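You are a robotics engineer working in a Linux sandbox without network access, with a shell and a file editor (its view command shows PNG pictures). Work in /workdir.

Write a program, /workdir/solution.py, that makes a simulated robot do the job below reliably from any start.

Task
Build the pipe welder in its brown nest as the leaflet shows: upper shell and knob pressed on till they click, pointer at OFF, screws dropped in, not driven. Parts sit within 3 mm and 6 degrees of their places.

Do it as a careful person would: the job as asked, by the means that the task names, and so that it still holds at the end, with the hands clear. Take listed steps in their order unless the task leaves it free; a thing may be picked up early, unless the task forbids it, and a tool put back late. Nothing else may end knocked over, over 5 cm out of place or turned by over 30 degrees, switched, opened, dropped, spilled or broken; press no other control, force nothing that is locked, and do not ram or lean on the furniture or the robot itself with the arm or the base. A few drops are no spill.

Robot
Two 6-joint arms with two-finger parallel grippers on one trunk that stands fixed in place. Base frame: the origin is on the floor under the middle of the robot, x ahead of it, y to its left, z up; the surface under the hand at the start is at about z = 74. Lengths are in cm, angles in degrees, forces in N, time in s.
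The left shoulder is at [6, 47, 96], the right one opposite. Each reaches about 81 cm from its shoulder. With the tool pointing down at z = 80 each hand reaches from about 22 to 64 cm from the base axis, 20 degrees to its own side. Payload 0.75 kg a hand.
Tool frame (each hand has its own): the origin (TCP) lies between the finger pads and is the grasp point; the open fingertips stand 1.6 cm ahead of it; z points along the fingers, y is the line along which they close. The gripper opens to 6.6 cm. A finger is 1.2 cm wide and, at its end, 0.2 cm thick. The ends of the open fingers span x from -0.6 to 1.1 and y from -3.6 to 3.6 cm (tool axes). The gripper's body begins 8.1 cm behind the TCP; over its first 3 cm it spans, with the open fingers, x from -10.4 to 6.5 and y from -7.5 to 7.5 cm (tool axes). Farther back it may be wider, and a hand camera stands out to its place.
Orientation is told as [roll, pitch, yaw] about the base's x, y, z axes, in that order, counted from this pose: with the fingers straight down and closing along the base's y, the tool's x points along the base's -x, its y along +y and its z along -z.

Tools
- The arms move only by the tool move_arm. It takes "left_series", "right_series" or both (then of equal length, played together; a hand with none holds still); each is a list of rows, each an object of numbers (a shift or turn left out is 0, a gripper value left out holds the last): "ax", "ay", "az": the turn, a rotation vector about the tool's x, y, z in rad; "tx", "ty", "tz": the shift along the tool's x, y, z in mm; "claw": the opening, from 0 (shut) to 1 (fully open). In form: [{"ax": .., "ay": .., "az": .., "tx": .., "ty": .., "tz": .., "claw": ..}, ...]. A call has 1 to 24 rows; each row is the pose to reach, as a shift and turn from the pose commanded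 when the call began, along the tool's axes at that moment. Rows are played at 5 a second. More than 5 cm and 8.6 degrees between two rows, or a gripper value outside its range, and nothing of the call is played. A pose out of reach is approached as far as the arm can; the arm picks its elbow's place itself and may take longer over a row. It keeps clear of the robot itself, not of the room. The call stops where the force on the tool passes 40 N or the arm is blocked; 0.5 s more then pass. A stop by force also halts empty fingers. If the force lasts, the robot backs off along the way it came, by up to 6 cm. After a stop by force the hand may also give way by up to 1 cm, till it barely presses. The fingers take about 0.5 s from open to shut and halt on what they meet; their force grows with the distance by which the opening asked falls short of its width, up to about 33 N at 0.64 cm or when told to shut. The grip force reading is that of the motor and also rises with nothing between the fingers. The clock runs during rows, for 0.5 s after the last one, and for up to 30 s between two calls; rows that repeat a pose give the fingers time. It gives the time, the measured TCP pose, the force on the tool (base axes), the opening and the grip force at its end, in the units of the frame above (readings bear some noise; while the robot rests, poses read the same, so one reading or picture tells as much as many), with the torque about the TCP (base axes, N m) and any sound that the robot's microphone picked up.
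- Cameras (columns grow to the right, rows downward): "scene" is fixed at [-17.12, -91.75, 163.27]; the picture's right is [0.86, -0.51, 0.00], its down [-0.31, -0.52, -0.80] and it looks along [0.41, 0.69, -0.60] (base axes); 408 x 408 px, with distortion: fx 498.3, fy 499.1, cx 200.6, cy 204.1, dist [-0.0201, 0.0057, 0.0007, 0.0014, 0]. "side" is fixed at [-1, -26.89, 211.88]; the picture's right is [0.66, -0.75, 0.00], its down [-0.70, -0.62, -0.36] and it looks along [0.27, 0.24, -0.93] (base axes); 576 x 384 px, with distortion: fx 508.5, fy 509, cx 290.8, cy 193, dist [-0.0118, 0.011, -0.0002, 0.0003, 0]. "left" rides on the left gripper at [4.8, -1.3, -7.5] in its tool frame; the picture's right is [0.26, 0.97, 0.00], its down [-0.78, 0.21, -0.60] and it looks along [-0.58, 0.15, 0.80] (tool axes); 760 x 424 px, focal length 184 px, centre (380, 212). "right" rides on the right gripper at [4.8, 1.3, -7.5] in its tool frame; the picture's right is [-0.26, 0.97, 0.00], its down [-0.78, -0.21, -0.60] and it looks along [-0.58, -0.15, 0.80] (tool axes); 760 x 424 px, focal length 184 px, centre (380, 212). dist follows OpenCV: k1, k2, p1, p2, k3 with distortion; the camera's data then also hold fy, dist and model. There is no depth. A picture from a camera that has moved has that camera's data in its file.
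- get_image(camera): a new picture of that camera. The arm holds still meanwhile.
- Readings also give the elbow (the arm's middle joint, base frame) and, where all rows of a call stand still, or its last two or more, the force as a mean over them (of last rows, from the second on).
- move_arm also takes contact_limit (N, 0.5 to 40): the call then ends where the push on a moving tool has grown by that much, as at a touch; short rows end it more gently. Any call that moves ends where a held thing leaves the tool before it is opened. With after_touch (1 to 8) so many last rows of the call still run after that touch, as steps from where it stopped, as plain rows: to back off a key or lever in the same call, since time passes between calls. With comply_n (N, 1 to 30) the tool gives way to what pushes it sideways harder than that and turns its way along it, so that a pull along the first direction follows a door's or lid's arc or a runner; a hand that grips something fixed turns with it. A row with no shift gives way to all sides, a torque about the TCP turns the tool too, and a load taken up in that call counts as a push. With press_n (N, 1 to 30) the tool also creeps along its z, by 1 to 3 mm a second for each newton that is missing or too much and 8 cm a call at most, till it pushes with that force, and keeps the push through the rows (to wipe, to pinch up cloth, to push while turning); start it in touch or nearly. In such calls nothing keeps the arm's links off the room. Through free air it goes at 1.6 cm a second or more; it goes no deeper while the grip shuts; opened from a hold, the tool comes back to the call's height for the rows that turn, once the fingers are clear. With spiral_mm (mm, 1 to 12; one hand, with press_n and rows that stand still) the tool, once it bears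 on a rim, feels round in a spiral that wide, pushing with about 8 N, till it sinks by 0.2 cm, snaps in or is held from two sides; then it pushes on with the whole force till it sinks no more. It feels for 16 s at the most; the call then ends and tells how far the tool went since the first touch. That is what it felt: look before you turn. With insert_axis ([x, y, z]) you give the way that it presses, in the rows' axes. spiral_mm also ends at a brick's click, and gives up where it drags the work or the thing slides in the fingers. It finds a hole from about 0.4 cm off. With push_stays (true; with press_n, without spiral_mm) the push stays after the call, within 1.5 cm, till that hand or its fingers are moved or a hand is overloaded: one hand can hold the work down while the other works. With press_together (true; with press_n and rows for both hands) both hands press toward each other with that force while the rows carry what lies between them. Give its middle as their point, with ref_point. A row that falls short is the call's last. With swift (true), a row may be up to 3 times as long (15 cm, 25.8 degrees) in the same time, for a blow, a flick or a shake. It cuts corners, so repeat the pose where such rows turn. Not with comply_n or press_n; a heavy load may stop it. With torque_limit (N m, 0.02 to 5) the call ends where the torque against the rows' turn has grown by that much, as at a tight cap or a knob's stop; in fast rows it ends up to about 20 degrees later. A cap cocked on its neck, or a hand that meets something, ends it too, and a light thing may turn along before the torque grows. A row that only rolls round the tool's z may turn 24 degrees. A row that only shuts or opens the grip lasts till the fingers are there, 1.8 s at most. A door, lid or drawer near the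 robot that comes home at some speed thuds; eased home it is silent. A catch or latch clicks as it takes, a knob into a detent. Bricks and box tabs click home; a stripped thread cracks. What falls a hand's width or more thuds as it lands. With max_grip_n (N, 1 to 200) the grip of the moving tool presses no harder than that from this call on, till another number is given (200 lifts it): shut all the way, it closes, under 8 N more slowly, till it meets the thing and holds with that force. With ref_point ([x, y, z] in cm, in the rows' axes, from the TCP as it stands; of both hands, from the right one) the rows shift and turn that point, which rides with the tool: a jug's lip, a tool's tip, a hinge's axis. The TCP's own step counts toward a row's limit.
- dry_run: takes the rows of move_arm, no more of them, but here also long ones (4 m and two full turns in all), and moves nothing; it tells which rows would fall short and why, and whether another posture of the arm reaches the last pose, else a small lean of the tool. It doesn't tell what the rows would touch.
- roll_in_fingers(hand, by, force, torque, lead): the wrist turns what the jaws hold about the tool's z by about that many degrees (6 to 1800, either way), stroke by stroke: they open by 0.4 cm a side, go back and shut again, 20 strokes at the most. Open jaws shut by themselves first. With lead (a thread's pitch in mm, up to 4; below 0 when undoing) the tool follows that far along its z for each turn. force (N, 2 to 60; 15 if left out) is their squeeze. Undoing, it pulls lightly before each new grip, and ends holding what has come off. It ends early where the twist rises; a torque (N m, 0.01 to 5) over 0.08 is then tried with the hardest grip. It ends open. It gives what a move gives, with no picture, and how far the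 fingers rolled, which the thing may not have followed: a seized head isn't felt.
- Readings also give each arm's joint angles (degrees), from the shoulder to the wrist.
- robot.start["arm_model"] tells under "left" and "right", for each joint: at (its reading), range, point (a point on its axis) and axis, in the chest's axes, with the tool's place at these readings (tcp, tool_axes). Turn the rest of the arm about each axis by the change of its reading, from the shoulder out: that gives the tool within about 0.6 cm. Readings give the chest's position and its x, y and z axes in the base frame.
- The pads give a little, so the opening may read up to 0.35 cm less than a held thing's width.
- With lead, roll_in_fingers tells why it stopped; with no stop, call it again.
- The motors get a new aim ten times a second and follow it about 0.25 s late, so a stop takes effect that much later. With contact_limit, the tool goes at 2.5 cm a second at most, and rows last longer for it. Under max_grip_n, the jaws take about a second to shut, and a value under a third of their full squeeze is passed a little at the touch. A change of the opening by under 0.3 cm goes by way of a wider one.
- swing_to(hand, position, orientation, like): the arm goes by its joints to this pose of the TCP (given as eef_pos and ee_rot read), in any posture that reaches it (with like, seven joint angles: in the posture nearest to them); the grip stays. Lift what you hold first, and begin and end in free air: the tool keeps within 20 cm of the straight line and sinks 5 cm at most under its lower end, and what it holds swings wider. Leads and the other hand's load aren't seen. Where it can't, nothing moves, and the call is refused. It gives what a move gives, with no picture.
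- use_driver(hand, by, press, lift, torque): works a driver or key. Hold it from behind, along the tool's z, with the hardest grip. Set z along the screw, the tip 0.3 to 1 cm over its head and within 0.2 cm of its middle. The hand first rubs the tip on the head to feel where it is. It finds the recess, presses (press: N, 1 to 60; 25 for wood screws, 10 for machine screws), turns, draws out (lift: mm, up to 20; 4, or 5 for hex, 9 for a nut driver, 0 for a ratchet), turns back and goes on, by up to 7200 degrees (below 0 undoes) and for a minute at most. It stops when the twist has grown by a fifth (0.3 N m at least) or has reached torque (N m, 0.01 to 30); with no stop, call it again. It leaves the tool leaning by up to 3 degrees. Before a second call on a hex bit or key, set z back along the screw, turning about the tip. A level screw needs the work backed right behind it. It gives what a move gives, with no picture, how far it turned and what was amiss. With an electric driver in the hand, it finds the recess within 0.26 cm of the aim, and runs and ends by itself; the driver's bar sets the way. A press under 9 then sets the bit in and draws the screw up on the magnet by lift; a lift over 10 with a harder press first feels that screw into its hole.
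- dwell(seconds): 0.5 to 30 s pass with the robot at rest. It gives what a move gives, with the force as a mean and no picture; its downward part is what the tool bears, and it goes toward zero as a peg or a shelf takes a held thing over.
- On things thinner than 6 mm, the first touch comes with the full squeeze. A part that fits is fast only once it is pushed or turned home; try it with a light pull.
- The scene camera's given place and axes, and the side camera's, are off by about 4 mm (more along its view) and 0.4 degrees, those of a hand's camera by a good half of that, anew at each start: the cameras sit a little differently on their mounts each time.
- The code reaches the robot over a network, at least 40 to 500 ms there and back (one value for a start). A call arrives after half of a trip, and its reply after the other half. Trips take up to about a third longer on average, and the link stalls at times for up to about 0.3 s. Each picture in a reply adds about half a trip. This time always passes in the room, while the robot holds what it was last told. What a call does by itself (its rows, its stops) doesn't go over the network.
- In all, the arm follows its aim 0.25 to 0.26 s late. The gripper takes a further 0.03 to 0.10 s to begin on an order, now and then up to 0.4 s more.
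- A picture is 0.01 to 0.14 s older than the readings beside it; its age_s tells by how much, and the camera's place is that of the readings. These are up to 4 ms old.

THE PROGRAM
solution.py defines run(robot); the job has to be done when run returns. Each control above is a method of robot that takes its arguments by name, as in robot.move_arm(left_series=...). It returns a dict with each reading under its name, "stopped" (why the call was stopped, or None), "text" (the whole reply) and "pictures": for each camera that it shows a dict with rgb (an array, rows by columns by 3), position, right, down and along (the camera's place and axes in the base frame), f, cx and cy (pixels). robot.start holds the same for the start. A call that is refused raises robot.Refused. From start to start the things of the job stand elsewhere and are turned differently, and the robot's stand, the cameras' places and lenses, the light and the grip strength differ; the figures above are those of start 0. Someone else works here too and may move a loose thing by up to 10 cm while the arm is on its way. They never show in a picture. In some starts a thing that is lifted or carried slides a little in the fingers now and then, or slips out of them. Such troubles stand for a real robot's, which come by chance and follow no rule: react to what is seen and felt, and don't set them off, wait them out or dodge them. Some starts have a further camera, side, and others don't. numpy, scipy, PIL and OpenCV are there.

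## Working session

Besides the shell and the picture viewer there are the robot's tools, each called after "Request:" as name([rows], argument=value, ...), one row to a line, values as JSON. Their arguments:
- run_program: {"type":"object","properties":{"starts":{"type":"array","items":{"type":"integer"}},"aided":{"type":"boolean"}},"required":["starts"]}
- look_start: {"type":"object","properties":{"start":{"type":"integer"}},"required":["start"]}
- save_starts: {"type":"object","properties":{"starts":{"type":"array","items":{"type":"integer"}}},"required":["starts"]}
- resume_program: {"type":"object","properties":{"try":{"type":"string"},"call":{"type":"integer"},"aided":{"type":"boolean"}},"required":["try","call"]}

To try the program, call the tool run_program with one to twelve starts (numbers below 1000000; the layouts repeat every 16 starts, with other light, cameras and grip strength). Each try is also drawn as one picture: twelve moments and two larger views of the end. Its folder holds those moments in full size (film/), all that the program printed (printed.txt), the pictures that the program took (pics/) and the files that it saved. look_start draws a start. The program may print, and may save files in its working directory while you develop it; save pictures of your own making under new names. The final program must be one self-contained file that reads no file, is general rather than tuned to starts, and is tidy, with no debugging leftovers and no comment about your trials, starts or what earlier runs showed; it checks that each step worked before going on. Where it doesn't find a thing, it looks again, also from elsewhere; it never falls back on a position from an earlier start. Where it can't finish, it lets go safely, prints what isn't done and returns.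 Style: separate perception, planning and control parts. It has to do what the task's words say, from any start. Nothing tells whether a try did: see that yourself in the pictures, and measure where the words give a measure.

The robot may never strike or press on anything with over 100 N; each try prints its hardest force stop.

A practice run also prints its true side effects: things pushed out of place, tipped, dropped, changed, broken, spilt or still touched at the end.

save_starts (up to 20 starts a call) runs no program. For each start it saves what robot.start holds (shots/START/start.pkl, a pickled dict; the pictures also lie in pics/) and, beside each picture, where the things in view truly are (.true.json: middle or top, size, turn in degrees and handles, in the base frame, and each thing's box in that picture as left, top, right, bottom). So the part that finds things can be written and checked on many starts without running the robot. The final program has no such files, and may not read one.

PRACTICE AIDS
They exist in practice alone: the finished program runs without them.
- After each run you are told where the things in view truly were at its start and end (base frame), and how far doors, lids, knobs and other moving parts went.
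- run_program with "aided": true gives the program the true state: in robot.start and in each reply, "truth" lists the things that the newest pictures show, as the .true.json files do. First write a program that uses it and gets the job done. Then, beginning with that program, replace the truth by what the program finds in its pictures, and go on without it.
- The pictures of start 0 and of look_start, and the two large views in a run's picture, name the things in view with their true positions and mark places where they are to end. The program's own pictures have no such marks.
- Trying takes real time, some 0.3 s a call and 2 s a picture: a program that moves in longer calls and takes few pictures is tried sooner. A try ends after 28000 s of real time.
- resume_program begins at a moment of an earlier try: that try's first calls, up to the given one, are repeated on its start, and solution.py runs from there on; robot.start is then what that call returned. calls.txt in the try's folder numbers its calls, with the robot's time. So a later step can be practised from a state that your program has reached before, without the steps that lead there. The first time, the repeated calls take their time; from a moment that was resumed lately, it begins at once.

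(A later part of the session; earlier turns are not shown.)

```bash
cd /workdir; cat src/db_evidence.py; cat src/i_look.py
```

```text
def mismatch(rgb, colour, dimmest, brightest, palest, tolerance):
    """How badly pixels fit a colour, from 0 to 1, when that may show dimmer, brighter or paler."""
    colour = np.asarray(colour, np.float32)
    level, own_level = rgb.mean(-1), colour.mean(-1) + 1e-3
    tint, own_tint = rgb - level[..., None], colour - own_level[..., None]
    strength = np.einsum("...k,...k->...", own_tint, own_tint) + 1e-3
    light = np.clip(level / own_level, dimmest, brightest)
    share = np.clip(np.einsum("...k,...k->...", tint, own_tint) / strength, palest * light, 1.15 * light)
    tint = tint - share[..., None] * own_tint
    spread = 4 + tolerance * (0.1 * level + light * np.sqrt(strength))
    misses = np.einsum("...k,...k->...", tint, tint) / spread ** 2 + ((level - light * own_level) / (4 + 0.04 * level)) ** 2
    return np.minimum(misses / 9, 1)


class Evidence:
    """A view with its light evened out, and how little each of its pixels looks like the bare ground."""

    def __init__(self, view, ground):
        self.view = view
        expected, walls = ground.picture(view)
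        known = expected.any(2)
        self.valid = (view.hidden == 0) & (view.on_level(view.pixels(), BENCH_Z)[..., 0] > BENCH_NEAR_EDGE)
        expected = np.where(known[..., None], cv2.GaussianBlur(expected, (0, 0), 0.7), np.float32(BENCH))
        rgb = cv2.GaussianBlur(view.rgb.astype(np.float32), (0, 0), 0.6)
        sample = (known & self.valid)[::4, ::4]
        if sample.any():
            rgb /= np.median((rgb / (expected + 1))[::4, ::4][sample], axis=0) + 0.01
        ratio = rgb[::4, ::4].mean(2) / (expected[::4, ::4].mean(2) + 1)
        weight = sample * (1 - mismatch(rgb[::4, ::4], expected[::4, ::4], 0.5, 1.4, 0.6, 0.1)) + np.float32(0.02)
        light = cv2.GaussianBlur(weight * np.where(weight > 0.1, ratio, 1), (0, 0), 5) / cv2.GaussianBlur(weight, (0, 0), 5)
        rgb /= cv2.resize(light, rgb.shape[1::-1])[..., None]
        dimmest = 0.8 - 0.55 * cv2.dilate(walls.astype(np.uint8), np.ones((7, 7), np.uint8)).astype(np.float32)
        surprise = np.min([mismatch(rgb, np.roll(expected, shift, (0, 1)), dimmest, 1.05, 0.72, 0.1)
                           for shift in ((0, 0), (1, 1), (1, -1), (-1, 1), (-1, -1))], 0)
        self.rgb, self.surprise = rgb.astype(np.float16), np.where(known, surprise, 0.6).astype(np.float16)

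    def hide(self, solid, margin):
        self.valid &= self.view.mask(solid, margin) == 0

    def gain(self, where, colour):
        """How much better than the ground a part's colour explains some pixels, from -1 to 1."""
        rgb = self.rgb[where].astype(np.float32)
        misses = mismatch(rgb, colour, 0.6, 1.25 + 30 / np.mean(colour), 0.45, 0.17)
        return (self.surprise[where] - PART_HANDICAP - (1 - PART_HANDICAP) * misses) * self.valid[where]

    def worth(self, points):
        """The pixels of some points, and how well the view shows them."""
        view = self.view
        pixels, sight = view.project(points), view.eye - points
        columns, rows = np.moveaxis(np.clip(np.rint(pixels), 0, view.size - 1).astype(int), -1, 0)
        distance = np.linalg.norm(sight, axis=-1)
        shown = view.usable(pixels) & self.valid[rows, columns] & (view.local(points)[..., 2] > 2)
        return (rows, columns), shown * (sight[..., 2].clip(0) / distance * 20 / distance) ** 2


PART_HANDICAP = 0.12
LOOK_ALIKE = ["lamp keeper", "rocker switch", "mains inlet", "pointer knob"]


class Patch:
    """The piece of a view round a point, against which poses of parts are scored by their colours."""

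    def __init__(self, evidence, point, radius):
        self.evidence, self.view = evidence, evidence.view
        depth = self.view.local(point)[2]
        self.pixel_area = depth ** 3 / length(point - self.view.eye) / self.view.focal.prod()
        corners = self.view.project(point + radius * np.array(list(itertools.product((-1, 1), (-1, 1), (-0.4, 0.6)))))
        self.low, self.high = (np.clip(edge, 0, self.view.size).astype(int) for edge in (corners.min(0), corners.max(0)))
        self._gains = {}

    def gains(self, colour):
        if colour not in self._gains:
            window = np.s_[self.low[1]:self.high[1], self.low[0]:self.high[0]]
            self._gains[colour] = np.pad(self.evidence.gain(window, colour), 1)
        return self._gains[colour]

    def scores(self, solid, shifts, others=None, samples=500):
        """For each shift of a solid, the area that it explains better than the ground; and its area in view."""
        view = self.view
        corners = view.project(solid.corners())
        low, high = np.maximum(corners.min(0), self.low), np.minimum(corners.max(0), self.high)
        if (high <= low).any():
            return np.zeros(len(shifts)), 0.0
        stride = max(0.7, np.sqrt((high - low).prod() / samples))
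        pixels = np.stack(np.meshgrid(*[np.arange(a + stride / 2, b, stride) for a, b in zip(low, high)]), -1).reshape(-1, 2)
        faces, _ = cast(solid if others is None else solid + others, view.eye, view.rays(pixels))
        own = (faces >= 0) & (faces < len(solid.faces))
        pixels, faces = pixels[own], faces[own]
        centre = solid.corners().mean(0)
        moves = view.project(centre + shifts) - view.project(centre) - self.low + 1
        colours = solid.colours[faces] * np.where(solid.normals[faces, 2:] > 0.5, 1.0, 0.6)
        totals = np.zeros(len(shifts))
        for colour in set(map(tuple, colours)):
            gains = self.gains(colour)
            cells = np.clip(np.rint(pixels[(colours == colour).all(1), None] + moves), 0, np.array(gains.shape[::-1]) - 1)
            totals += gains[cells[..., 1].astype(int), cells[..., 0].astype(int)].sum(0)
        area = stride ** 2 * self.pixel_area
        return totals * area, view.usable(pixels).sum() * area

    def red_area(self, point, radius):
        """The area of red within a radius of a point that the ground doesn't account for."""
        window = np.s_[self.low[1]:self.high[1], self.low[0]:self.high[0]]
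        rgb = self.evidence.rgb[window].astype(np.float32)
        red = rgb[..., 0] - rgb[..., 1:].max(-1) > 0.22 * rgb.sum(-1) + 8
        rows, columns = np.nonzero(red & (self.evidence.surprise[window] > 0.5))
        offsets = np.c_[columns, rows] + self.low - self.view.project(point)
        return self.pixel_area * np.sum(np.sum(offsets ** 2, 1) * self.pixel_area < radius ** 2)


def grid_of_shifts(reach, step):
    steps = np.arange(-round(reach / step), round(reach / step) + 1) * step
    return np.array([(x, y, 0) for x in steps for y in steps])


class Finding:
    """A pose of a part. quality is the share of its area that its colours explain; score weighs in its edges."""

    def __init__(self, name, fit, explained, area, likelihood):
        self.name, self.fit, self.place, self.area = name, fit, fit.place, area
        self.quality = explained / max(area, 0.1)
        self.score = likelihood * (max(explained, 0) + 0.15 * area) * fit.credit
        self.plausible = self.score > max(0.13 * area, 0.15 * KINDS[name].footprint)


class Spot:
    """A point on the bench where something lies, with the views that show it best."""

    def __init__(self, point, evidences, ground, backdrop, radius, count=3):
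        self.point, self.ground, self.backdrop = point, ground, backdrop
        ring = point + np.r_[[(0, 0, 0)], np.c_[circle(0, 0, 0.45 * radius, 6), np.ones(6)]]
        worths = [(evidence.worth(ring)[1], evidence) for evidence in evidences]
        worths = sorted([(worth.mean() * (worth > 0).mean() ** 2, evidence) for worth, evidence in worths],
                        key=lambda item: -item[0])
        self.patches = [Patch(evidence, point, 1.6 * radius) for worth, evidence in worths[:count]
                        if worth > 0.12 * worths[0][0]]

    def best_shift(self, kind, place, shifts, samples=500, others=None):
        totals, areas = zip(*[patch.scores(kind.shape.moved(place), shifts, others, samples) for patch in self.patches])
        totals = np.mean(totals, 0)
        return float(totals.max()), shifted(place, shifts[totals.argmax()]), float(np.mean(areas))

    def rest(self, kind, rotation, point, bias=(0, 0, 0)):
        return settle(kind, shifted(rotation, point - apply(rotation, kind.middle)), self.ground, np.asarray(bias))

    def identify(self, name):
        """The pose of a part that explains the spot best."""
        kind = KINDS[name]
        wide, fine = (grid_of_shifts(4.0, 0.5), grid_of_shifts(0.6, 0.2)) if kind.big else (
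            grid_of_shifts(1.2, 0.2), grid_of_shifts(0.3, 0.1))
        rough = []
        for number, (side, turns) in enumerate(kind.sides()):
            for yaw in np.arange(0, 360 / turns, 12 if kind.big else 20):
                rotation = turn("z", yaw) @ side
                flat = shifted(rotation, self.point - apply(rotation, kind.middle))
                flat = shifted(flat, (self.point[2] - SPOT_HEIGHT - apply(flat, kind.skin)[:, 2].min()) * UP)
                score, place, _ = self.best_shift(kind, flat, wide, 300)
                rough.append((score * likelihood_of(side), number, rotation, apply(place, kind.middle)))
        rough.sort(key=lambda item: -item[0])
        kept = [item for rank, item in enumerate(rough) if item[0] > 0.6 * rough[0][0] and
                sum(other[1] == item[1] for other in rough[:rank]) < (2 if item[1] else 6)][:12] or rough[:1]
        findings = []
        for _, number, rotation, point in kept:
            starts = []
            for bias in np.r_[[(0, 0, 0)], np.c_[circle(0, 0, 0.25 * kind.radius, 4), np.zeros(4)]]:
                place = self.rest(kind, rotation, point, bias)
                if all(angle_between(place, other) > 4 for other in starts):
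                    starts.append(place)
            place = max((self.best_shift(kind, start, fine) for start in starts), key=lambda item: item[0])[1]
            findings.append(self.refine(name, place, angle_between(place, rotation) > 1.5, likelihood_of(rotation)))
        return max(findings, key=lambda finding: finding.score)

    def refine(self, name, place, tipped, likelihood=1.0):
        kind = KINDS[name]
        loose = (4 if kind.big else 8) if tipped else 0.7
        prior = carried(belief([0.4, 0.4, 0.15 if tipped else 0.04], [loose, loose, 10]),
                        place[:3, 3] - apply(place, kind.middle))
        fit = Fit([patch.view for patch in self.patches], kind.shape, place, prior, self.backdrop,
                  (10, 6, 3, 2) if kind.big else (4, 3, 2), 5.0 if kind.big else 2.5)
        score, _, area = self.best_shift(kind, fit.place, np.zeros((1, 3)), 1500)
        if name in LOOK_ALIKE:
            red = np.mean([patch.red_area(apply(fit.place, kind.middle), 1.3) for patch in self.patches])
            likelihood *= np.interp(red, (0.01, 0.06), (0.85, 1.4) if name == "rocker switch" else (1.0, 0.7))
        return Finding(name, fit, score, area, likelihood)

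    def standing(self, name, place):
        """The pose of a part that should stand in its seat or its holder, but may lean or have stuck on the way."""
        kind = KINDS[name]
        middle, floor = apply(place, kind.middle), apply(place, kind.skin)[:, 2].min()
        foot = middle * [1, 1, 0] + (floor + 0.5) * UP
        leans = [(0, 0)] + [axis for lean in ((4, 9) if kind.big else (11, 22, 33)) for axis in circle(0, 0, lean, 8)]
        rough = []
        for lean, lift in itertools.product(leans, (0.0, 0.45, 0.9)):
            tipped = pose(foot, spin(np.radians([*lean, 0]))) @ pose(-foot) @ place
            tipped = shifted(tipped, (floor + lift - apply(tipped, kind.skin)[:, 2].min()) * UP)
            rough.append(self.best_shift(kind, tipped, grid_of_shifts(0.1, 0.1), 300, self.backdrop))

        def finding(start, shift, turning, likelihood):
            prior = carried(belief(shift, turning), start[:3, 3] - apply(start, kind.middle))
            fit = Fit([patch.view for patch in self.patches], kind.shape, start, prior, self.backdrop,
                      (6, 4, 3, 2) if kind.big else (4, 3, 2), 3.0 if kind.big else 2.0)
            score, _, area = self.best_shift(kind, fit.place, np.zeros((1, 3)), 1500, self.backdrop)
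            found = Finding(name, fit, score, area, likelihood)
            found.score = likelihood * fit.support * (1.5 + found.quality)
            found.plausible = fit.support + 0.4 * max(found.quality, 0) > 0.27 and not (
                kind.screw and found.quality < -0.1)
            return found

        stuck = [finding(start, 0.12, 4.0, 0.78) for _, start, _ in sorted(rough[1:], key=lambda item: -item[0])[:4]]
        return max([finding(place, 0.1, 2.0, 1.0)] + stuck, key=lambda found: found.score)


SPOT_HEIGHT = 0.6


def likelihood_of(side):
    """Parts mostly stand upright, and seldom on their heads."""
    return float(np.interp(lean_of(side), (0, 90, 180), (1.0, 0.88, 0.7)))


class Stock:
    """Finds the loose parts in some views."""

    CELL = 0.25

    def __init__(self, scene, views, names):
        fixed = [(BENCH_TOP + STATION).moved(scene.station)] + scene.solids(without=names)
        self.scene, self.ground = scene, Relief(scene.station, fixed)
        self.backdrop = join([BENCH_TOP.moved(scene.station), PLATES.moved(scene.station)])
        self.evidences = [Evidence(view, self.ground) for view in views]
        self.hide((LEAFLET + block(-21.5, 21.5, 4, 20, 0, 0.3, WHITE)).moved(scene.leaflet), 5)
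        x, y = np.meshgrid(np.arange(-58, 48, self.CELL), np.arange(-21, 38, self.CELL))
        self.points = apply(scene.station, np.stack([x, y, 0 * x], -1))
        below = self.ground.height(self.points.reshape(-1, 3), 0.0)[0].reshape(x.shape)
        self.points[..., 2] += cv2.morphologyEx(below, cv2.MORPH_OPEN, np.ones((11, 11), np.uint8)) + SPOT_HEIGHT

    def hide(self, solid, margin=3):
        for evidence in self.evidences:
            evidence.hide(solid, margin)

    def chart(self, colours):
        """For each point of the bench, how clearly the views show one of some colours there."""
        total, weight = np.zeros(self.points.shape[:2]), 0.05
        for evidence in self.evidences:
            (rows, columns), worth = evidence.worth(self.points)
            odd = (evidence.surprise[rows, columns] > 0.15) & (worth > 0)
            where = rows[odd], columns[odd]
            total[odd] += worth[odd] * np.max([evidence.gain(where, shade * np.array(colour)).clip(0)
                                               for colour in colours for shade in (1.0, 0.6)], 0)
            weight = weight + worth
        return total / weight

    def peaks(self, name, count, near=None, reach=0.0):
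        """The points at which a part's colours show best."""
        kind = KINDS[name]
        chart = cv2.GaussianBlur(self.chart(kind.colours), (0, 0), 0.28 * kind.radius / self.CELL)
        if near is not None:
            chart[np.linalg.norm(self.points - near, axis=2) > reach] = 0
        found = []
        while len(found) < count and chart.max() > (0.02 if not found else max(0.02, 0.12 * found[0][0])):
            point = self.points[np.unravel_index(chart.argmax(), chart.shape)]
            found.append((chart.max(), point))
            chart[np.linalg.norm(self.points - point, axis=2) < 1.1 * kind.radius] = 0
        return found

    def spot(self, point, radius):
        return Spot(point, self.evidences, self.ground, self.backdrop, radius)

    def assign(self, names, near=None, reach=0.0, expected=None):
        """The findings that share out the spots among some parts so as to explain the most. One may be expected."""
        points, findings = [], {}
        for row, name in enumerate(names):
            radius = KINDS[name].radius
            for _, point in self.peaks(name, 2 if KINDS[name].big else 4, near, reach):
                finding = self.spot(point, radius).identify(name)
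                middle = apply(finding.place, KINDS[name].middle)
                column = next((k for k, other in enumerate(points) if length((other - middle)[:2]) < 0.8 * radius), len(points))
                points[column:column + 1] = points[column:column + 1] or [middle]
                if finding.plausible and finding.score > getattr(findings.get((row, column)), "score", 0):
                    findings[row, column] = finding
        scores = np.zeros((len(names), len(points)))
        for cell, finding in findings.items():
            scores[cell] = finding.score * (1.3 if finding.name == expected else 1.0)
        return {names[row]: findings[row, column] for row, column in zip(*linear_sum_assignment(-scores))
                if (row, column) in findings}

    def take(self, names, near=None, reach=0.0):
        """Finds some parts, the big ones first."""
        found = self.assign([name for name in names if KINDS[name].big], near, reach)
        for finding in found.values():
            self.hide(KINDS[finding.name].shape.moved(finding.place))
        return {**found, **self.assign([name for name in names if not KINDS[name].big], near, reach)}
# ======================================================================================
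# The job: looking round
# ======================================================================================

CRUISE = BENCH_Z + 8.0
PARKED = {"left": flat_pose(28, 45, 100, -5) @ DOWN, "right": flat_pose(28, -45, 100, 5) @ DOWN}
OUTER_SIDE = {"left": -1, "right": 1}
ROUNDS = {"left": [(-12, -11), (-27, -11), (-42, -11), (-42, 3), (-28, 10), (-13, 8)],
          "right": [(5, -11), (20, -11), (35, -11), (35, 3), (20, 3), (4, 3), (4, 15), (19, 16), (35, 15), (31, 26)]}


class Lookout:
    """Takes the hands' cameras round, and keeps the scene up to date."""

    def __init__(self, robot):
        self.robot, self.sounds = robot, []
        self.arms = [Arm(robot, side, self.sounds) for side in ("left", "right")]
        self.scene, self.active = None, None

    def use(self, arm):
        """Parks the other arm."""
        for other in self.arms:
            if other is not arm and self.active is not arm:
                self.park(other)
        self.active = arm

    def park(self, arm):
        if length((arm.tool - PARKED[arm.side])[:3, 3]) > 4:
            arm.travel(PARKED[arm.side], cruise=CRUISE + 3)

    def look(self, arm, load=None):
        """A view from a hand's camera, placed by the station."""
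        picture, view = arm.look()
        if load is None and arm.camera.mount_views < 4 and arm.gap > 1:
            arm.camera.learn_mount(picture, arm.gap)
            view = arm.camera.view(picture, arm.gap)
        view.bare = view.hidden
        if load is not None:
            view.cover(load.kind.shape.moved(view.tool @ load.held), 5)
        scene = self.scene
        others = join([BENCH_TOP.moved(scene.station)] + scene.solids([load.name] if load else []))
        fit = arm.camera.locate(view, STATION, scene.station, others)
        view.placed = fit.support > 0.4
        note("look", arm.side, "%.2f" % fit.support, fit.count, difference(arm.calibration.tool(view.joints), view.tool))
        return view

    def visit(self, arm, point, distance, slope=0.14, spun=0.0, gap=FULL_GAP):
        """A list with the view of a point from a distance; it is empty if the arm can't get there."""
        tool = Judge(self.scene.relief()).vantage(arm, point, distance, slope, spun, gap)
        if tool is None:
            return []
        self.use(arm)
        arm.travel(tool, gap, CRUISE)
        return [self.look(arm)]

    def find_station(self):
        """Finds the station with the fixed cameras, or else with those of the hands."""
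        pictures = self.robot.start["pictures"]
        fixed = [camera for camera in pictures if camera not in OUTER_SIDE]
        station, match = find_station([pictures[camera] for camera in fixed])
        if match < 0.25:
            for arm in self.arms:
                self.park(arm)
            station, match = find_station([self.robot.get_image(camera=camera)["pictures"][camera] for camera in pictures])
        if match < 0.15:
            raise Mishap("the nest isn't in sight")
        self.scene = Scene(station)

    def calibrate(self, arm):
        """Shows a hand's camera the station from several sides."""
        side = OUTER_SIDE[arm.side]
        arm.camera.learn_mount(self.robot.start["pictures"][arm.side], arm.gap)
        for attempt in range(3):
            views = []
            for x, y, distance, spun, gap in ((9, 0, 28, 0, FULL_GAP), (9, -2, 21, 50, 4), (18, 0, 18, -50, 2.5),
                                              (9, 2, 17, -100 * side, 1.5)):
                point = apply(self.scene.station, [side * x, y - 3 * attempt, 1])
                views += self.visit(arm, point, distance, spun=spun + 20 * attempt, gap=gap)
            if sum(view.placed for view in views) >= 3:
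                return views
            arm.calibration.forget()
        raise Mishap("the %s camera doesn't make out the station" % arm.side)

    def make_round(self, arm, points):
        return [view for x, y in points
                for view in self.visit(arm, apply(self.scene.station, [x, y, 1]), 21, spun=25 * OUTER_SIDE[arm.side])]

    def prepare(self):
        """Finds the station, the leaflet and the parts."""
        self.find_station()
        views = []
        for arm in self.arms:
            views += self.calibrate(arm) + self.make_round(arm, ROUNDS[arm.side][:6])
        self.scene.leaflet = find_leaflet(views, self.scene.station)
        views += self.make_round(self.arms[1], ROUNDS["right"][6:])
        self.take_stock(views, self.scene.loose())

    def take_stock(self, views, names, near=None, reach=0.0):
        found = Stock(self.scene, views, names).take(names, near, reach) if views else {}
        for name, finding in found.items():
            note("found", name, "sc %.1f q %.2f sup %.2f" % (finding.score, finding.quality, finding.fit.support), apply(inverse(self.scene.station), apply(finding.place, KINDS[name].middle)), "yaw %.0f lean %.0f" % (yaw_of(finding.place), lean_of(finding.place)), fit=finding.fit)
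            self.scene.places[name] = finding.place
        return found

    def arms_near(self, point):
        """Both arms, the handier one first."""
        return sorted(self.arms, key=lambda arm: length(point - arm.chain.shoulder) - 8 * (arm is self.active))

    def inspect(self, name):
        """Looks closely at where a part was last seen. Tells whether it is there."""
        scene, kind, point = self.scene, KINDS[name], self.scene.middle(name)
        views = []
        for arm in self.arms_near(point):
            for spun in () if views else sorted((-45, 45), key=lambda angle: abs(angle - arm.joints[5])):
                views += self.visit(arm, point, 19 if kind.big else 14, 0.3 if kind.big else 0.5, spun)
        if not views:
            return False
        standing = next((self.standing(name, views, place) for place in scene.stands(name)
                         if length(apply(place, kind.middle) - point) < 3), None)
        names = [other for other in LOOK_ALIKE if other in scene.loose()] if name in LOOK_ALIKE else [name]
        found = Stock(scene, views, names).assign(names, point, 0.6 * kind.radius + 1, name)
        for other, finding in found.items():
            note("close", other, "sc %.1f q %.2f sup %.2f" % (finding.score, finding.quality, finding.fit.support), difference(scene.places.get(other, pose()), finding.place), "lean %.0f" % lean_of(finding.place), fit=finding.fit)
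            scene.places[other] = finding.place
        if standing and standing.plausible and (name not in found or standing.fit.support > 0.7 * found[name].fit.support):
            scene.places[name] = standing.place
            return True
        return name in found

    def search(self, name, near):
        """Looks for a part round a point, then all over the bench. Tells whether it was found."""
        scene = self.scene
        scene.places.pop(name, None)
        if near is not None:
            x, y, _ = apply(inverse(scene.station), near)
            points = [(x, y)] + [(np.clip(x + dx, -48, 40), np.clip(y + dy, -13, 26)) for dx, dy in circle(0, 0, 8, 4)]
            views = self.make_round(self.arms_near(near)[0], points)
            names = [other for other in scene.loose()
                     if other not in scene.places or length(scene.middle(other) - near) < 16]
            if name in self.take_stock(views, names, near, 16):
                return True
        views = [view for arm in self.arms for view in self.make_round(arm, ROUNDS[arm.side])]
        return name in self.take_stock(views, scene.loose())

    def locate(self, name, handled):
        """Makes sure of a part's pose. Tells whether it was found."""
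        scene, kind = self.scene, KINDS[name]
        if not handled and scene.at_home(name):
            return True
        near = scene.middle(name) if name in scene.places else None
        if near is not None and self.inspect(name):
            return True
        for place in scene.stands(name) if handled else ():
            if near is None or length(apply(place, kind.middle) - near) > 3:
                scene.places[name] = place
                if self.inspect(name):
                    return True
        return any(self.search(name, point) and self.inspect(name) for point in (near, None))

    def measure(self, name, views, place, shift, turning, expected=None):
        """The fit of a part near a pose, give or take a shift and a turn."""
        kind = KINDS[name]
        middle = apply(place, kind.middle)
        prior = carried(belief(shift, turning), place[:3, 3] - middle)
        reach = int(np.clip(np.max(shift) * 25, 4, 10))
        fit = Fit(views, kind.shape, place, prior, self.scene.backdrop([name], middle), (reach, max(3, reach // 2), 3, 2),
                  3.0 if kind.big else 2.0, expected)
        note("measure", name, "%.2f" % fit.support, fit.count, difference(place, fit.place), fit=fit)
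        return fit

    def spot(self, name, views, place):
        """What some views show round a pose of a part, set against all else that is there."""
        kind, scene = KINDS[name], self.scene
        ground = Relief(scene.station, [(BENCH_TOP + STATION).moved(scene.station)] + scene.solids([name]))
        middle = apply(place, kind.middle)
        return Spot(middle, [Evidence(view, ground) for view in views], ground, scene.backdrop([name], middle),
                    kind.radius + 0.3)

    def standing(self, name, views, place):
        """The finding of a part in or over one of its stands, or None if the views don't show that place."""
        spot = self.spot(name, views, place)
        found = spot.standing(name, place) if spot.patches else None
        note("standing", name, *(["sc %.1f q %.2f sup %.2f" % (found.score, found.quality, found.fit.support), difference(place, found.place), found.plausible] if found else []), fit=found and found.fit)
        return found

    def shows(self, name, view, place):
        """How well a view's colours bear out a part in a pose, from -1 to 1."""
        spot = self.spot(name, [view], place)
        if not spot.patches:
            return 0.0
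        explained, _, area = spot.best_shift(KINDS[name], place, np.zeros((1, 3)), 1500, spot.backdrop)
        note("shows", name, "%.2f of %.1f" % (explained / max(area, 0.1), area))
        return explained / max(area, 0.1)

    def find_shell(self, view):
        """Refines the place of what is built so far, by the shell that shows most. It has some play in its nest."""
        scene = self.scene
        name = "upper shell" if "upper shell" in scene.seated else "lower shell"
        fit = self.measure(name, [view], scene.places[name], [0.08, 0.08, 0.04], [0.15, 0.15, 0.7],
                           scene.seat("lower shell") @ KINDS[name].seat)
        if fit.support > 0.25:
            scene.seat_part(name, fit.place)
```

```bash
cd /workdir; cat src/b_shapes.py; cat src/d_scene.py
```

```text
# ======================================================================================
# Shapes: the fingers, the work station and the parts
# ======================================================================================

BLACK, DARK, WHITE, GREY = (35, 35, 37), (46, 46, 47), (245, 244, 240), (185, 186, 184)
BROWN, BENCH, STEEL = (142, 99, 79), (140, 160, 144), (195, 195, 195)
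YELLOW, RED, GREEN = (248, 208, 35), (185, 65, 66), (65, 155, 90)
ORANGE, BLUE, BRASS = (230, 148, 70), (82, 122, 195), (192, 165, 92)

TIP_Z = 1.6
TIP_X = 0.35
FINGER_TAPER = 0.102
FINGER_SIDE = np.array([
    (-0.13, 1.585, 0.2), (-2.66, -5.35, 2.3), (-2.6, -7.05, 2.73), (1.87, -7.05, 2.73), (1.92, -5.92, 2.69),
    (2.384, -5.675, 2.69), (2.663, -5.291, 2.69), (2.73, -4.82, 2.69), (2.567, -4.374, 2.69), (2.15, -3.93, 2.6),
    (1.86, -3.53, 2.48), (0.84, 1.605, 0.2)])


def fingers(gap):
    """Both fingers in the tool's frame. They taper, so that their tips stand closest together."""
    side, outer = FINGER_SIDE[:, :2], gap / 2 + FINGER_SIDE[:, 2]
    inner = gap / 2 + FINGER_TAPER * (TIP_Z - side[:, 1])
    pair = loft([(side, -outer), (side, -inner)], BLACK) + loft([(side, inner), (side, outer)], BLACK)
    return pair.moved(turn("x", 90))


BENCH_Z = 74.0
BENCH_NEAR_EDGE = 17.3
NEST = (-17.5, 17.5, -7.5, 7.5, 1.0)
RACK = (-10.5, 10.5, 11.7, 15.32, 0.4)
TRAY = (21.0, 40.0, 0.5, 17.52, 0.6)
REST = (-40.0, -21.0, 0.5, 7.52, 0.6)
PINS = [(3.41, 5.97), (9.81, 4.95), (11.01, 0.51), (5.98, -3.2), (0.76, -3.2), (3.5, -5.92)]


def plate(bounds, colour, screw_colour):
    x0, x1, y0, y1, top = bounds
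    edge = rectangle(x0, x1, y0, y1)
    layers = [(0.14, 0), (0.042, 0.042), (0, 0.14), (0, top - 0.14), (0.042, top - 0.042), (0.14, top)]
    heads = [decal(circle(x, y, 0.4, 10), top + 0.05, screw_colour)
             for x in (x0 + 0.8, x1 - 0.8) for y in (y0 + 0.8, y1 - 0.8)]
    return join([loft([(inset(edge, depth), z) for depth, z in layers], colour)] + heads)


def station_shape():
    """The fixed plates. Their frame lies on the bench under the nest: x along it, y toward the rack."""
    pin = lathe([(0.4, 1.0), (0.4, 1.78), (0.23, 2.11)], GREY, 10)
    holder = lathe([(0.6, 0.6), (0.6, 1.5)], (205, 205, 202), 12)
    return join([plate(NEST, BROWN, STEEL), plate(RACK, BROWN, STEEL), plate(REST, BROWN, STEEL),
                 plate(TRAY, (217, 220, 218), (130, 130, 130)),
                 decal(rectangle(-4.52, -0.98, 0.79, 4.83), 1.07, WHITE),
                 block(-12.5, -10.5, 1.61, 4.0, 1.0, 2.05, WHITE), block(-36.7, -34.7, 2.8, 5.2, 0.6, 1.63, WHITE),
                 block(-8.25, 8.25, 12.82, 14.23, 0.4, 1.68, BROWN),
                 block(34.75, 35.25, 12.44, 15.96, 0.6, 1.36, (170, 170, 170))]
                + [pin.at(x, y) for x, y in PINS] + [holder.at(x, 3.5) for x in (23.6, 28.2)])


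STATION = station_shape()
PLATES = join([block(*bounds[:4], 0, bounds[4], colour) for bounds, colour in (
    (NEST, BROWN), (RACK, BROWN), (REST, BROWN), (TRAY, (217, 220, 218)))])
BENCH_TOP = join([decal(rectangle(x0, x1, -19.8, 50), -0.01, colour) for x0, x1, colour in (
    (-70, 43, BENCH), (43, 43.8, (60, 50, 40)), (43.8, 50, (179, 159, 124)))])
LEAFLET_SLOPE = 63.5
LEAFLET = block(-21, 21, 0, 29.7, -0.3, 0, WHITE).moved(turn("x", LEAFLET_SLOPE))
LEAFLET_ROOM = join([block(-21.7, 21.7, 0.48 * z - 0.7, 20, z, z + 1, WHITE) for z in range(28)])

SHELL_EDGE = np.array([(-7.04, 5.55), (-7.04, -4.62), (-6.64, -5.39), (-2.78, -5.51), (-2.65, -0.56), (-2.1, 0.45),
                       (-1.24, 0.98), (6.29, 0.97), (6.94, 1.25), (6.97, 3.66), (5.82, 4.42), (-1.8, 4.55),
                       (-2.64, 5.47)])
NOTCHES = {0: (1, 4.11, 1.51), 8: (1, 1.69, 3.28), 10: (0, 4.15, 2.56)}
SCREW_HOLES = [(-4.735, 4.935), (-5.17, 0.16), (-6.26, -4.875), (-3.362, -4.995), (5.24, 3.445)]
FLOOR = 0.3
PLAIN_TOP = (-3.8, 2.7, 3.8)


def shell_wall(layers, notch_z):
    """A shell's wall through (inset, height) layers; its notches reach from the rim to notch_z."""
    points, notched = [], []
    for number, (start, end) in enumerate(zip(SHELL_EDGE, np.roll(SHELL_EDGE, -1, 0))):
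        points.append(start)
        notched.append([False])
        if number in NOTCHES:
            axis, *marks = NOTCHES[number]
            points += [start + (end - start) * (mark - start[axis]) / (end[axis] - start[axis]) for mark in marks]
            notched += [[False, True], [True, False]]
    repeats, cut = [len(marks) for marks in notched], np.concatenate(notched)
    return loft([(np.repeat(inset(np.array(points), depth), repeats, 0), np.where(cut & rim, notch_z, z))
                 for depth, z, rim in layers], YELLOW, caps=False)


def lower_shell_shape():
    top, hole = 1.89, (70, 45, 15)
    wall = shell_wall([(0.83, 0, False), (0.25, 0.25, False), (0, 0.83, False), (0, top, True), (0.24, top, True),
                       (0.24, 0.83, False), (0.42, 0.42, False), (0.83, FLOOR, False)], 1.2)
    boss = lathe([(0.365, FLOOR), (0.365, 1.86)], YELLOW, 12) + decal(circle(0, 0, 0.085, 6), 1.86, hole)
    sockets = [join([lathe([(0.485, FLOOR), (0.485, 0.79)], YELLOW), decal(circle(0, 0, 0.485), 0.79, colour),
                     decal(circle(0, 0, 0.3, 12), 0.794, YELLOW), decal(circle(0, 0, 0.24, 12), 0.798, hole)]
                    ).at(-3.92, y) for y, colour in ((2.15, RED), (3.48, GREEN))]
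    pockets = [fence(rectangle(*box), inset(rectangle(*box), 0.14), FLOOR, z, YELLOW) for box, z in (
        ((-6.13, -3.78, -3.95, -0.6), 1.09), ((-1.62, 0.34, 1.42, 3.98), 1.0), ((0.62, 1.78, 1.62, 3.78), 1.0))]
    ribs = [block(2.46, 4.24, 3.34, 3.64, FLOOR, 1.2, YELLOW), block(5.84, 6.14, 1.6, 3.39, FLOOR, 1.2, YELLOW)]
    post = prism(np.array([(-0.395, -1.84), (0.395, -1.84), (0.395, -1.1), (0.14, -1.1), (0.14, -1.63),
                           (-0.14, -1.63), (-0.14, -1.1), (-0.395, -1.1)]), FLOOR, 1.49, YELLOW)
    posts = [post.moved(flat_pose(-5.98, 2.81, 0, yaw)) for yaw in (0, 180)]
    return join([wall, decal(inset(SHELL_EDGE, 0.83), FLOOR - 0.004, YELLOW)] + sockets + pockets + ribs + posts
                + [boss.at(x, y) for x, y in SCREW_HOLES])


def upper_shell_shape():
    top, radius, hole = 1.91, 0.79, (60, 35, 12)
    rounding = [(inset(SHELL_EDGE, radius * (1 - np.cos(angle))), top - radius * (1 - np.sin(angle)))
                for angle in np.radians([0, 30, 60, 90])]
    return join([shell_wall([(0, 0, True), (0, top - radius, False)], 0.62), loft(rounding, YELLOW, caps=False),
                 decal(inset(SHELL_EDGE, radius), top - 0.004, YELLOW),
                 decal(rectangle(-0.72, 3.86, 1.05, 2.63), top + 0.01, (95, 93, 90)),
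                 decal(circle(-4.955, -2.78, 0.37, 12), top, hole)]
                + [decal(circle(*SCREW_HOLES[number], 0.185, 10), top, hole) for number in (1, 4)]
                + [lathe([(0.362, 1.2), (0.362, top + 0.01)], YELLOW, 12).at(*SCREW_HOLES[number])
                   for number in (0, 2, 3)])


def heater_shape():
    half = [(1.6, 2.59), (-3.22, 2.59), (-8.0, 1.29), (-8.49, 0.69)]
    flange = prism(rectangle(-3.48, -0.05, -2.68, 2.68, 0.44), 6.48, 7.53, DARK).moved(turn("y", 90))
    return join([prism(np.array(half + [(x, -y) for x, y in half[::-1]]), 1.0, 2.56, STEEL), flange,
                 block(1.6, 6.48, -2.69, 2.69, 0, 3.48, (115, 142, 162)),
                 block(7.17, 7.84, -1.59, 1.59, 3.36, 3.51, STEEL),
                 block(7.53, 8.28, -1.2, 1.2, 1.1, 2.6, DARK), block(8.28, 8.53, -1.66, 1.66, 0.6, 2.99, DARK)]
                + [decal(circle(x, 0, 0.453, 12), 2.56, (65, 68, 67)) for x in (-7.31, -4.11, -0.72)]
                + [decal(rectangle(x - 0.076, x + 0.076, -1.48, 1.48), 3.48, (65, 85, 100)) for x in (4.1, 5.1, 6.1)])


def thermostat_shape():
    return join([block(-0.99, 0.99, -1.48, 1.48, 0, 0.26, STEEL), block(-0.95, 0.95, -1.43, 0.25, 0.26, 1.45, STEEL),
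                 lathe([(0.3, 1.45), (0.3, 4.03), (0.2, 4.2)], BRASS, 12).at(0, -0.49),
                 lathe([(0.51, 0.26), (0.51, 1.39)], WHITE, 12).at(0, 0.915)]
                + [block(-0.92, 0.92, 0.66, 1.17, z - 0.04, z, (195, 140, 102)) for z in (0.68, 1.08)])


def necked_shape(back):
    """The body, neck and flange that the rocker switch and the mains inlet share."""
    return join([block(0, 0.85, -0.94, 0.94, 0, 1.29, DARK), block(0.85, 1.25, -0.757, 0.757, 0, 1.29, DARK),
                 block(1.25, 1.48, -1.036, 1.036, 0, 1.5, DARK)]).at(back)


def inlet_shape():
    rings = [decal(circle(-0.7, y, radius, 12), 0.75 + 0.004 * layer, colour).moved(turn("y", 90))
             for y in (-0.404, 0.404)
             for layer, (radius, colour) in enumerate([(0.358, (130, 130, 130)), (0.248, DARK), (0.117, BRASS)])]
    return join([necked_shape(-0.73)] + rings)


def capacitor_shape():
    end = decal(rectangle(-0.2, 0.2, -0.61, 0.61), 0.98, (62, 92, 162))
    return join([block(-0.38, 0.38, -0.88, 0.88, -0.98, 0.98, BLUE), end, end.moved(turn("x", 180))]).at(0, 0, 0.98)


def indicator_shape(colour):
    return lathe([(0.12, 0), (0.21, 0.17), (0.21, 0.55), (0.333, 0.55), (0.333, 0.73), (0.21, 0.73), (0.21, 2.72),
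                  (0.12, 2.89)], colour, 12)


SHAPES = {
    "lower shell": lower_shell_shape(),
    "red indicator": indicator_shape(RED),
    "green indicator": indicator_shape(GREEN),
    "lamp keeper": join([block(-0.6, 0.6, -1.3, 1.3, 0, 1.19, DARK, 0.21)]
                        + [decal(circle(0, y, 0.267, 12), 1.19, (18, 18, 18)) for y in (-0.67, 0.67)]),
    "mica shield": block(-0.094, 0.094, -1.58, 1.58, 0, 2.79, (198, 182, 140)),
    "dial thermostat": thermostat_shape(),
    "shaft bush": fence(circle(0, 0, 0.7, 20), circle(0, 0, 0.335, 20), 0, 1.19, ORANGE),
    "terminal block": join([block(-0.786, 0.786, -1.09, 1.09, 0, 1.98, WHITE)]
                           + [decal(circle(x, y, 0.234, 10), 1.98, BRASS) for x in (-0.4, 0.4) for y in (-0.55, 0.55)]),
    "blue capacitor": capacitor_shape(),
    "rocker switch": necked_shape(-0.9) + block(0.58, 0.92, -0.74, 0.74, 0.27, 1.21, RED),
    "mains inlet": inlet_shape(),
    "heater unit": heater_shape(),
    "upper shell": upper_shell_shape(),
    "pointer knob": join([lathe([(1.3, 0), (1.3, 0.86), (1.22, 1.0)], DARK, 24),
                          block(-1.125, 1.125, -0.282, 0.282, 1.0, 1.6, DARK),
                          decal(rectangle(0.22, 1.1, -0.108, 0.108), 1.6, WHITE)]),
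    "screw": lathe([(0.15, 0), (0.15, 2.5), (0.275, 2.5), (0.275, 2.62), (0.17, 2.72)], STEEL, 10),
}


class Kind:
    """What the leaflet says of a part, and how it can be held.

    seat: its place in the lower shell's frame. entry: the height over the seat at which it begins to go in.
    turns: how many turns about its axis look alike. grips: the fingertips' middle, the direction in which
    they close (a yaw) and the width between them. spare: grips that serve only to set it down elsewhere.
    bite: where a grip's point lies from the fingertips, in the tool's axes. flips: whether both its ends are alike.
    home: its stand in the station's frame, if it has one. nose: the point that has to find the way in.
    slant: how far a part without a chamfer is tipped, so that one edge goes in first.
    drop: how far over its seat it may be let go. buttons: the points at which it is pressed till it clicks.
    crown: the point at which it is pressed if it sticks on the way down. weight: what the hand feels of it, in N.
    sure: the height over the seat at which it is surely in.
    """

    def __init__(self, shape, seat, entry, turns, grips, spare=(), home=None, nose=(0, 0, 0), slant=0.0, drop=0.0,
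                 buttons=(), crown=None, bite=(0, 0, 0), flips=False, weight=0.0, sure=None):
        self.shape, self.seat, self.entry, self.turns = SHAPES[shape], flat_pose(*seat), entry, turns
        self.grips, self.spare, self.slant, self.drop, self.buttons = grips, list(spare), slant, drop, buttons
        self.crown, self.bite, self.flips, self.weight = crown, np.array(bite, float), flips, weight
        self.home, self.nose = None if home is None else flat_pose(*home), np.array(nose, float)
        self.low, self.high = self.shape.corners().min(0), self.shape.corners().max(0)
        self.middle = (self.low + self.high) / 2
        self.radius = length(self.high - self.low) / 2
        self.footprint = 0.6 * np.sort(self.high - self.low)[1:].prod()
        self.big, self.screw, self.stem = self.radius > 4, shape == "screw", shape.endswith("indicator")
        self.sure, self.stands = sure or entry - 0.35, home is None
        self.skin = self.shape.skin(0.5 if self.big else 0.2)
        self.colours = self.shape.main_colours()

    def alike(self, flipped=False):
        """The turns after which the part looks the same; if flipped, also those that swap its ends."""
        turns = [turn("z", 360 * k / self.turns) for k in range(self.turns)]
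        flip = pose(self.middle) @ turn("x", 180) @ pose(-self.middle)
        return turns + [flip @ other for other in turns if flipped and self.flips]

    def offset(self, place, other):
        """How a pose of the part lies from another: sideways, upward, and turned."""
        shift = apply(place, self.middle) - apply(other, self.middle)
        return length(shift[:2]), shift[2], min(angle_between(place @ alike, other) for alike in self.alike(True))

    def sides(self):
        """The ways in which the part can lie, upright first, each with how many turns then look alike."""
        if self.big:
            return [(pose(), 1)]
        yaws = {1: (0, 90, 180, 270), 2: (0, 90)}.get(self.turns, (0,))
        return ([(pose(), self.turns)] + [(turn("x", 90) @ turn("z", yaw), 1) for yaw in yaws]
                + [(turn("x", 180), self.turns)] * (not self.flips))


ROUND = 24
SHELL_IN_NEST = flat_pose(8.245, 0.0, 1.04)
STEM_GRIP = [((0, 0, 1.95), 0, 0.42)]
KINDS = {
    "lower shell": Kind("lower shell", (0, 0, 0), 0.9, 1,
                        [((-0.2, 2.74, 1.0), 90, 3.55), ((-4.86, -1.6, 1.0), 0, 4.37)]),
    "red indicator": Kind("red indicator", (-3.92, 2.15, 0), 0.79, ROUND, STEM_GRIP, home=(28.2, 3.5, 0.8), drop=0.2),
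    "green indicator": Kind("green indicator", (-3.92, 3.48, 0), 0.79, ROUND, STEM_GRIP, home=(23.6, 3.5, 0.8), drop=0.2),
    "lamp keeper": Kind("lamp keeper", (-3.92, 2.815, 0.83), 2.0, 2, [((0, 0, 0.45), 0, 1.2)],
                        [((0, 0, 0.5), 90, 2.6)], drop=0.4),
    "mica shield": Kind("mica shield", (-5.98, 2.81, FLOOR), 1.12, 2, [((0, 0, 1.9), 0, 0.19)],
                        [((0, 0, 1.6), 90, 3.16)], home=(34.95, 14.2, 0.6), slant=2.5, drop=0.1, flips=True),
    "dial thermostat": Kind("dial thermostat", (-4.955, -2.275, FLOOR), 0.76, 1, [((0, -0.5, 0.95), 0, 1.9)],
                            [((0, -0.49, 2.6), yaw, 0.6) for yaw in range(0, 180, 30)], slant=2.5),
    "shaft bush": Kind("shaft bush", (-4.955, -2.765, 1.8), 2.65, ROUND, [((0, 0, 0.45), 0, 1.4)], drop=1.2,
                       flips=True),
    "terminal block": Kind("terminal block", (-0.64, 2.7, FLOOR), 0.65, 2,
                           [((0, 0, 1.05), 0, 1.58), ((0, 0, 1.5), 90, 2.18)], slant=3, crown=(0, 0, 1.98)),
    "blue capacitor": Kind("blue capacitor", (1.2, 2.7, FLOOR), 0.67, 2,
                           [((0, 0, 1.3), 90, 1.76), ((0, 0, 1.45), 0, 0.76)], slant=4, flips=True,
                           crown=(0, 0, 1.96)),
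    "rocker switch": Kind("rocker switch", (3.42, 4.22, 1.2, 90), 0.66, 1,
                          [((-0.5, 0, 0.8), 90, 1.88), ((-0.15, 0, 0.8), 0, 1.82)], crown=(0.1, 0, 1.29)),
    "mains inlet": Kind("mains inlet", (6.5, 2.485, 1.2), 0.66, 1,
                        [((0.01, 0, 0.6), 0, 1.48), ((-0.36, 0, 0.8), 90, 1.88)], crown=(0.2, 0, 1.29)),
    "heater unit": Kind("heater unit", (-15.0, 2.81, 0.03), 1.26, 1, [((2.6, 0, 1.7), 90, 5.38)], nose=(8.4, 0, 0.6),
                        crown=(5.7, 0, 3.48), weight=2.0, sure=0.24),
    "upper shell": Kind("upper shell", (0, 0, 1.89), 0.8, 1,
                        [((-0.3, 2.74, 0.45), 90, 3.55), ((-4.86, -1.6, 0.45), 0, 4.37)], nose=(-2.5, 0.5, 0), drop=0.15,
                        buttons=[(-3.3, 1.8, 1.91), (0.5, 3.2, 1.91), (-4.9, -1.0, 1.91), (-5.2, 3.0, 1.91)]),
    "pointer knob": Kind("pointer knob", (-4.955, -2.775, 3.85), 0.65, 1, [((0, 0, 1.1), 90, 0.56)]
                         + [((0, 0, 0.35), yaw, 2.6) for yaw in (0, 45, 90, 135)], buttons=[(0, 0, 1.6)]),
}
KINDS.update({"screw %d" % (number + 1): Kind("screw", hole + (1.86,), 1.95, ROUND, [((0, 0, 2.56), 0, 0.55)],
                                              home=(3.5 * (number - 2), 13.52, 0.4), drop=0.7,
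                                              bite=(-0.25, 0, -0.55))
              for number, hole in enumerate(SCREW_HOLES)})


class Relief:
    """The height and the colour of everything on the bench, on a grid in the station's frame."""

    CELL = 0.1
    CORNER = np.array([-62.0, -32.0])
    SIZE = (1240, 760)

    def __init__(self, station, solids):
        self.station, self.to_station = station, inverse(station)
        solid = join(solids).moved(self.to_station)
        self.tops, self.colours = np.r_[0, solid.faces[..., 2].max(1).clip(0)], np.r_[[(0, 0, 0)], solid.colours]
        self.faces = np.zeros(self.SIZE[::-1], np.uint16)
        cells = np.rint((solid.faces[..., :2] - self.CORNER) / self.CELL * 8).astype(np.int32)
        for face in np.argsort(self.tops[1:]):
            cv2.fillConvexPoly(self.faces, cells[face], int(face + 1), cv2.LINE_8, 3)
        self.heights = self.tops.astype(np.float32)[self.faces]
        self._grown = {}

    def picture(self, view):
        """The colours that a view should show (black where they aren't known), and where it shows side walls."""
        lens = np.array([[view.focal[0], 0, view.centre[0]], [0, view.focal[1], view.centre[1]], [0, 0, 1]])
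        seen, levels = np.zeros(view.hidden.shape, np.uint16), np.zeros(view.hidden.shape, np.float32)
        for level in np.arange(0, min(self.tops.max(), 6.0), 0.2):
            plane = np.c_[self.station[:3, :2] * self.CELL, apply(self.station, np.r_[self.CORNER, level]) - view.eye]
            faces = cv2.warpPerspective(self.faces, lens @ view.camera[:3, :3].T @ plane, tuple(map(int, view.size)),
                                        flags=cv2.INTER_NEAREST)
            hit = (self.tops > level - 0.05)[faces]
            seen[hit], levels[hit] = faces[hit], level
        seen[view.rays(view.pixels())[..., 2] > -0.2] = 0
        return self.colours.astype(np.float32)[seen], self.tops[seen] > levels + 0.18

    def height(self, points, margin):
        """The greatest height within a margin round each point, and the points' own heights."""
        if margin not in self._grown:
            size = 2 * int(round(margin / self.CELL)) + 1
            disc = cv2.getStructuringElement(cv2.MORPH_ELLIPSE if margin < 1 else cv2.MORPH_RECT, (size, size))
            self._grown[margin] = cv2.dilate(self.heights, disc)
        local = apply(self.to_station, points)
        cells = np.clip(np.rint((local[:, :2] - self.CORNER) / self.CELL).astype(int), 0, np.array(self.SIZE) - 1)
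        return self._grown[margin][cells[:, 1], cells[:, 0]], local[:, 2]

    def room(self, points, margin):
        """How far some points could sink before one of them met something."""
        below, own = self.height(points, margin)
        return float((own - below).min())


def settle(kind, place, ground, bias=(0, 0, 0)):
    """The pose in which a part comes to rest on the ground: flat, or tipped over a step.

    bias shifts its centre of weight.
    """
    for step in range(3):
        points, centre = apply(place, kind.skin), apply(place, kind.middle)
        below, own = ground.height(points, 0.0)
        if np.ptp(below) < 0.1 and step == 0:
            return shifted(place, (below - own).max() * UP)
        near = below - own > (below - own).max() - 1.2
        levers = (points[near] - centre - bias)[:, :2]
        limit = 0.1 if kind.big else 0.22
        lift, *slope = linprog([1, 0, 0], -np.c_[np.ones(len(levers)), levers], (own - below)[near],
                               bounds=[(None, None), (-limit, limit), (-limit, limit)]).x
        pivot = centre + bias
        place = pose(pivot + lift * UP, spin([slope[1], -slope[0], 0])) @ pose(-pivot) @ place
        if length(slope) < 0.03:
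            break
    return place


class Scene:
    """Where the station and the parts are, as far as that is known."""

    def __init__(self, station):
        self.station = station
        self.leaflet = station @ flat_pose(-2, 18, 0)
        self.places = {name: station @ kind.home for name, kind in KINDS.items() if kind.home is not None}
        self.seated = []

    def shell(self):
        return self.places["lower shell"] if "lower shell" in self.seated else self.station @ SHELL_IN_NEST

    def seat(self, name):
        return (self.station @ SHELL_IN_NEST if name == "lower shell" else self.shell()) @ KINDS[name].seat

    def seat_part(self, name, place=None):
        """Notes a part as seated. If its place was measured, all that is built moves with it."""
        self.places[name] = self.seat(name)
        self.seated += [] if name in self.seated else [name]
        if place is not None:
            self.places.update({other: place @ inverse(KINDS[name].seat) @ KINDS[other].seat for other in self.seated})

    def loose(self):
        """The parts that lie about, or whose places aren't known."""
        return [name for name, kind in KINDS.items() if name not in self.seated and not self.at_home(name)]

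    def at_home(self, name):
        home = KINDS[name].home
        return home is not None and name in self.places and length((self.station @ home - self.places[name])[:3, 3]) < 0.6

    def in_seat(self, name):
        """Whether a part sits in its seat. One with a catch rests a little high until it is pressed."""
        kind = KINDS[name]
        aside, lift, turned = kind.offset(self.places[name], self.seat(name))
        return aside < 0.28 and lift < (0.45 if kind.buttons else 0.28) and turned < (6 if kind.big else 9)

    def over_seat(self, name):
        """Whether a part has gone part of the way into its seat."""
        aside, lift, turned = KINDS[name].offset(self.places[name], self.seat(name))
        return aside < 0.45 and lift < 1.6 and turned < (13 if KINDS[name].big else 22)

    def stands(self, name):
        """The poses in which something holds a part: its seat, and its holder if it has one."""
        return [self.seat(name)] + ([] if KINDS[name].home is None else [self.station @ KINDS[name].home])

    def middle(self, name):
        return apply(self.places[name], KINDS[name].middle)

    def solids(self, without=(), near=None, radius=12.0):
        return [KINDS[name].shape.moved(place) for name, place in self.places.items() if name not in without
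                and (near is None or length(self.middle(name) - near) < radius + KINDS[name].radius)]

    def backdrop(self, without=(), near=None, radius=6.0):
        """What may stand before or behind a part."""
        return join([(BENCH_TOP + STATION).moved(self.station)] + self.solids(without, near, radius))

    def relief(self, without=()):
        return Relief(self.station, [STATION.moved(self.station), LEAFLET_ROOM.moved(self.leaflet)]
                      + self.solids(without))
```

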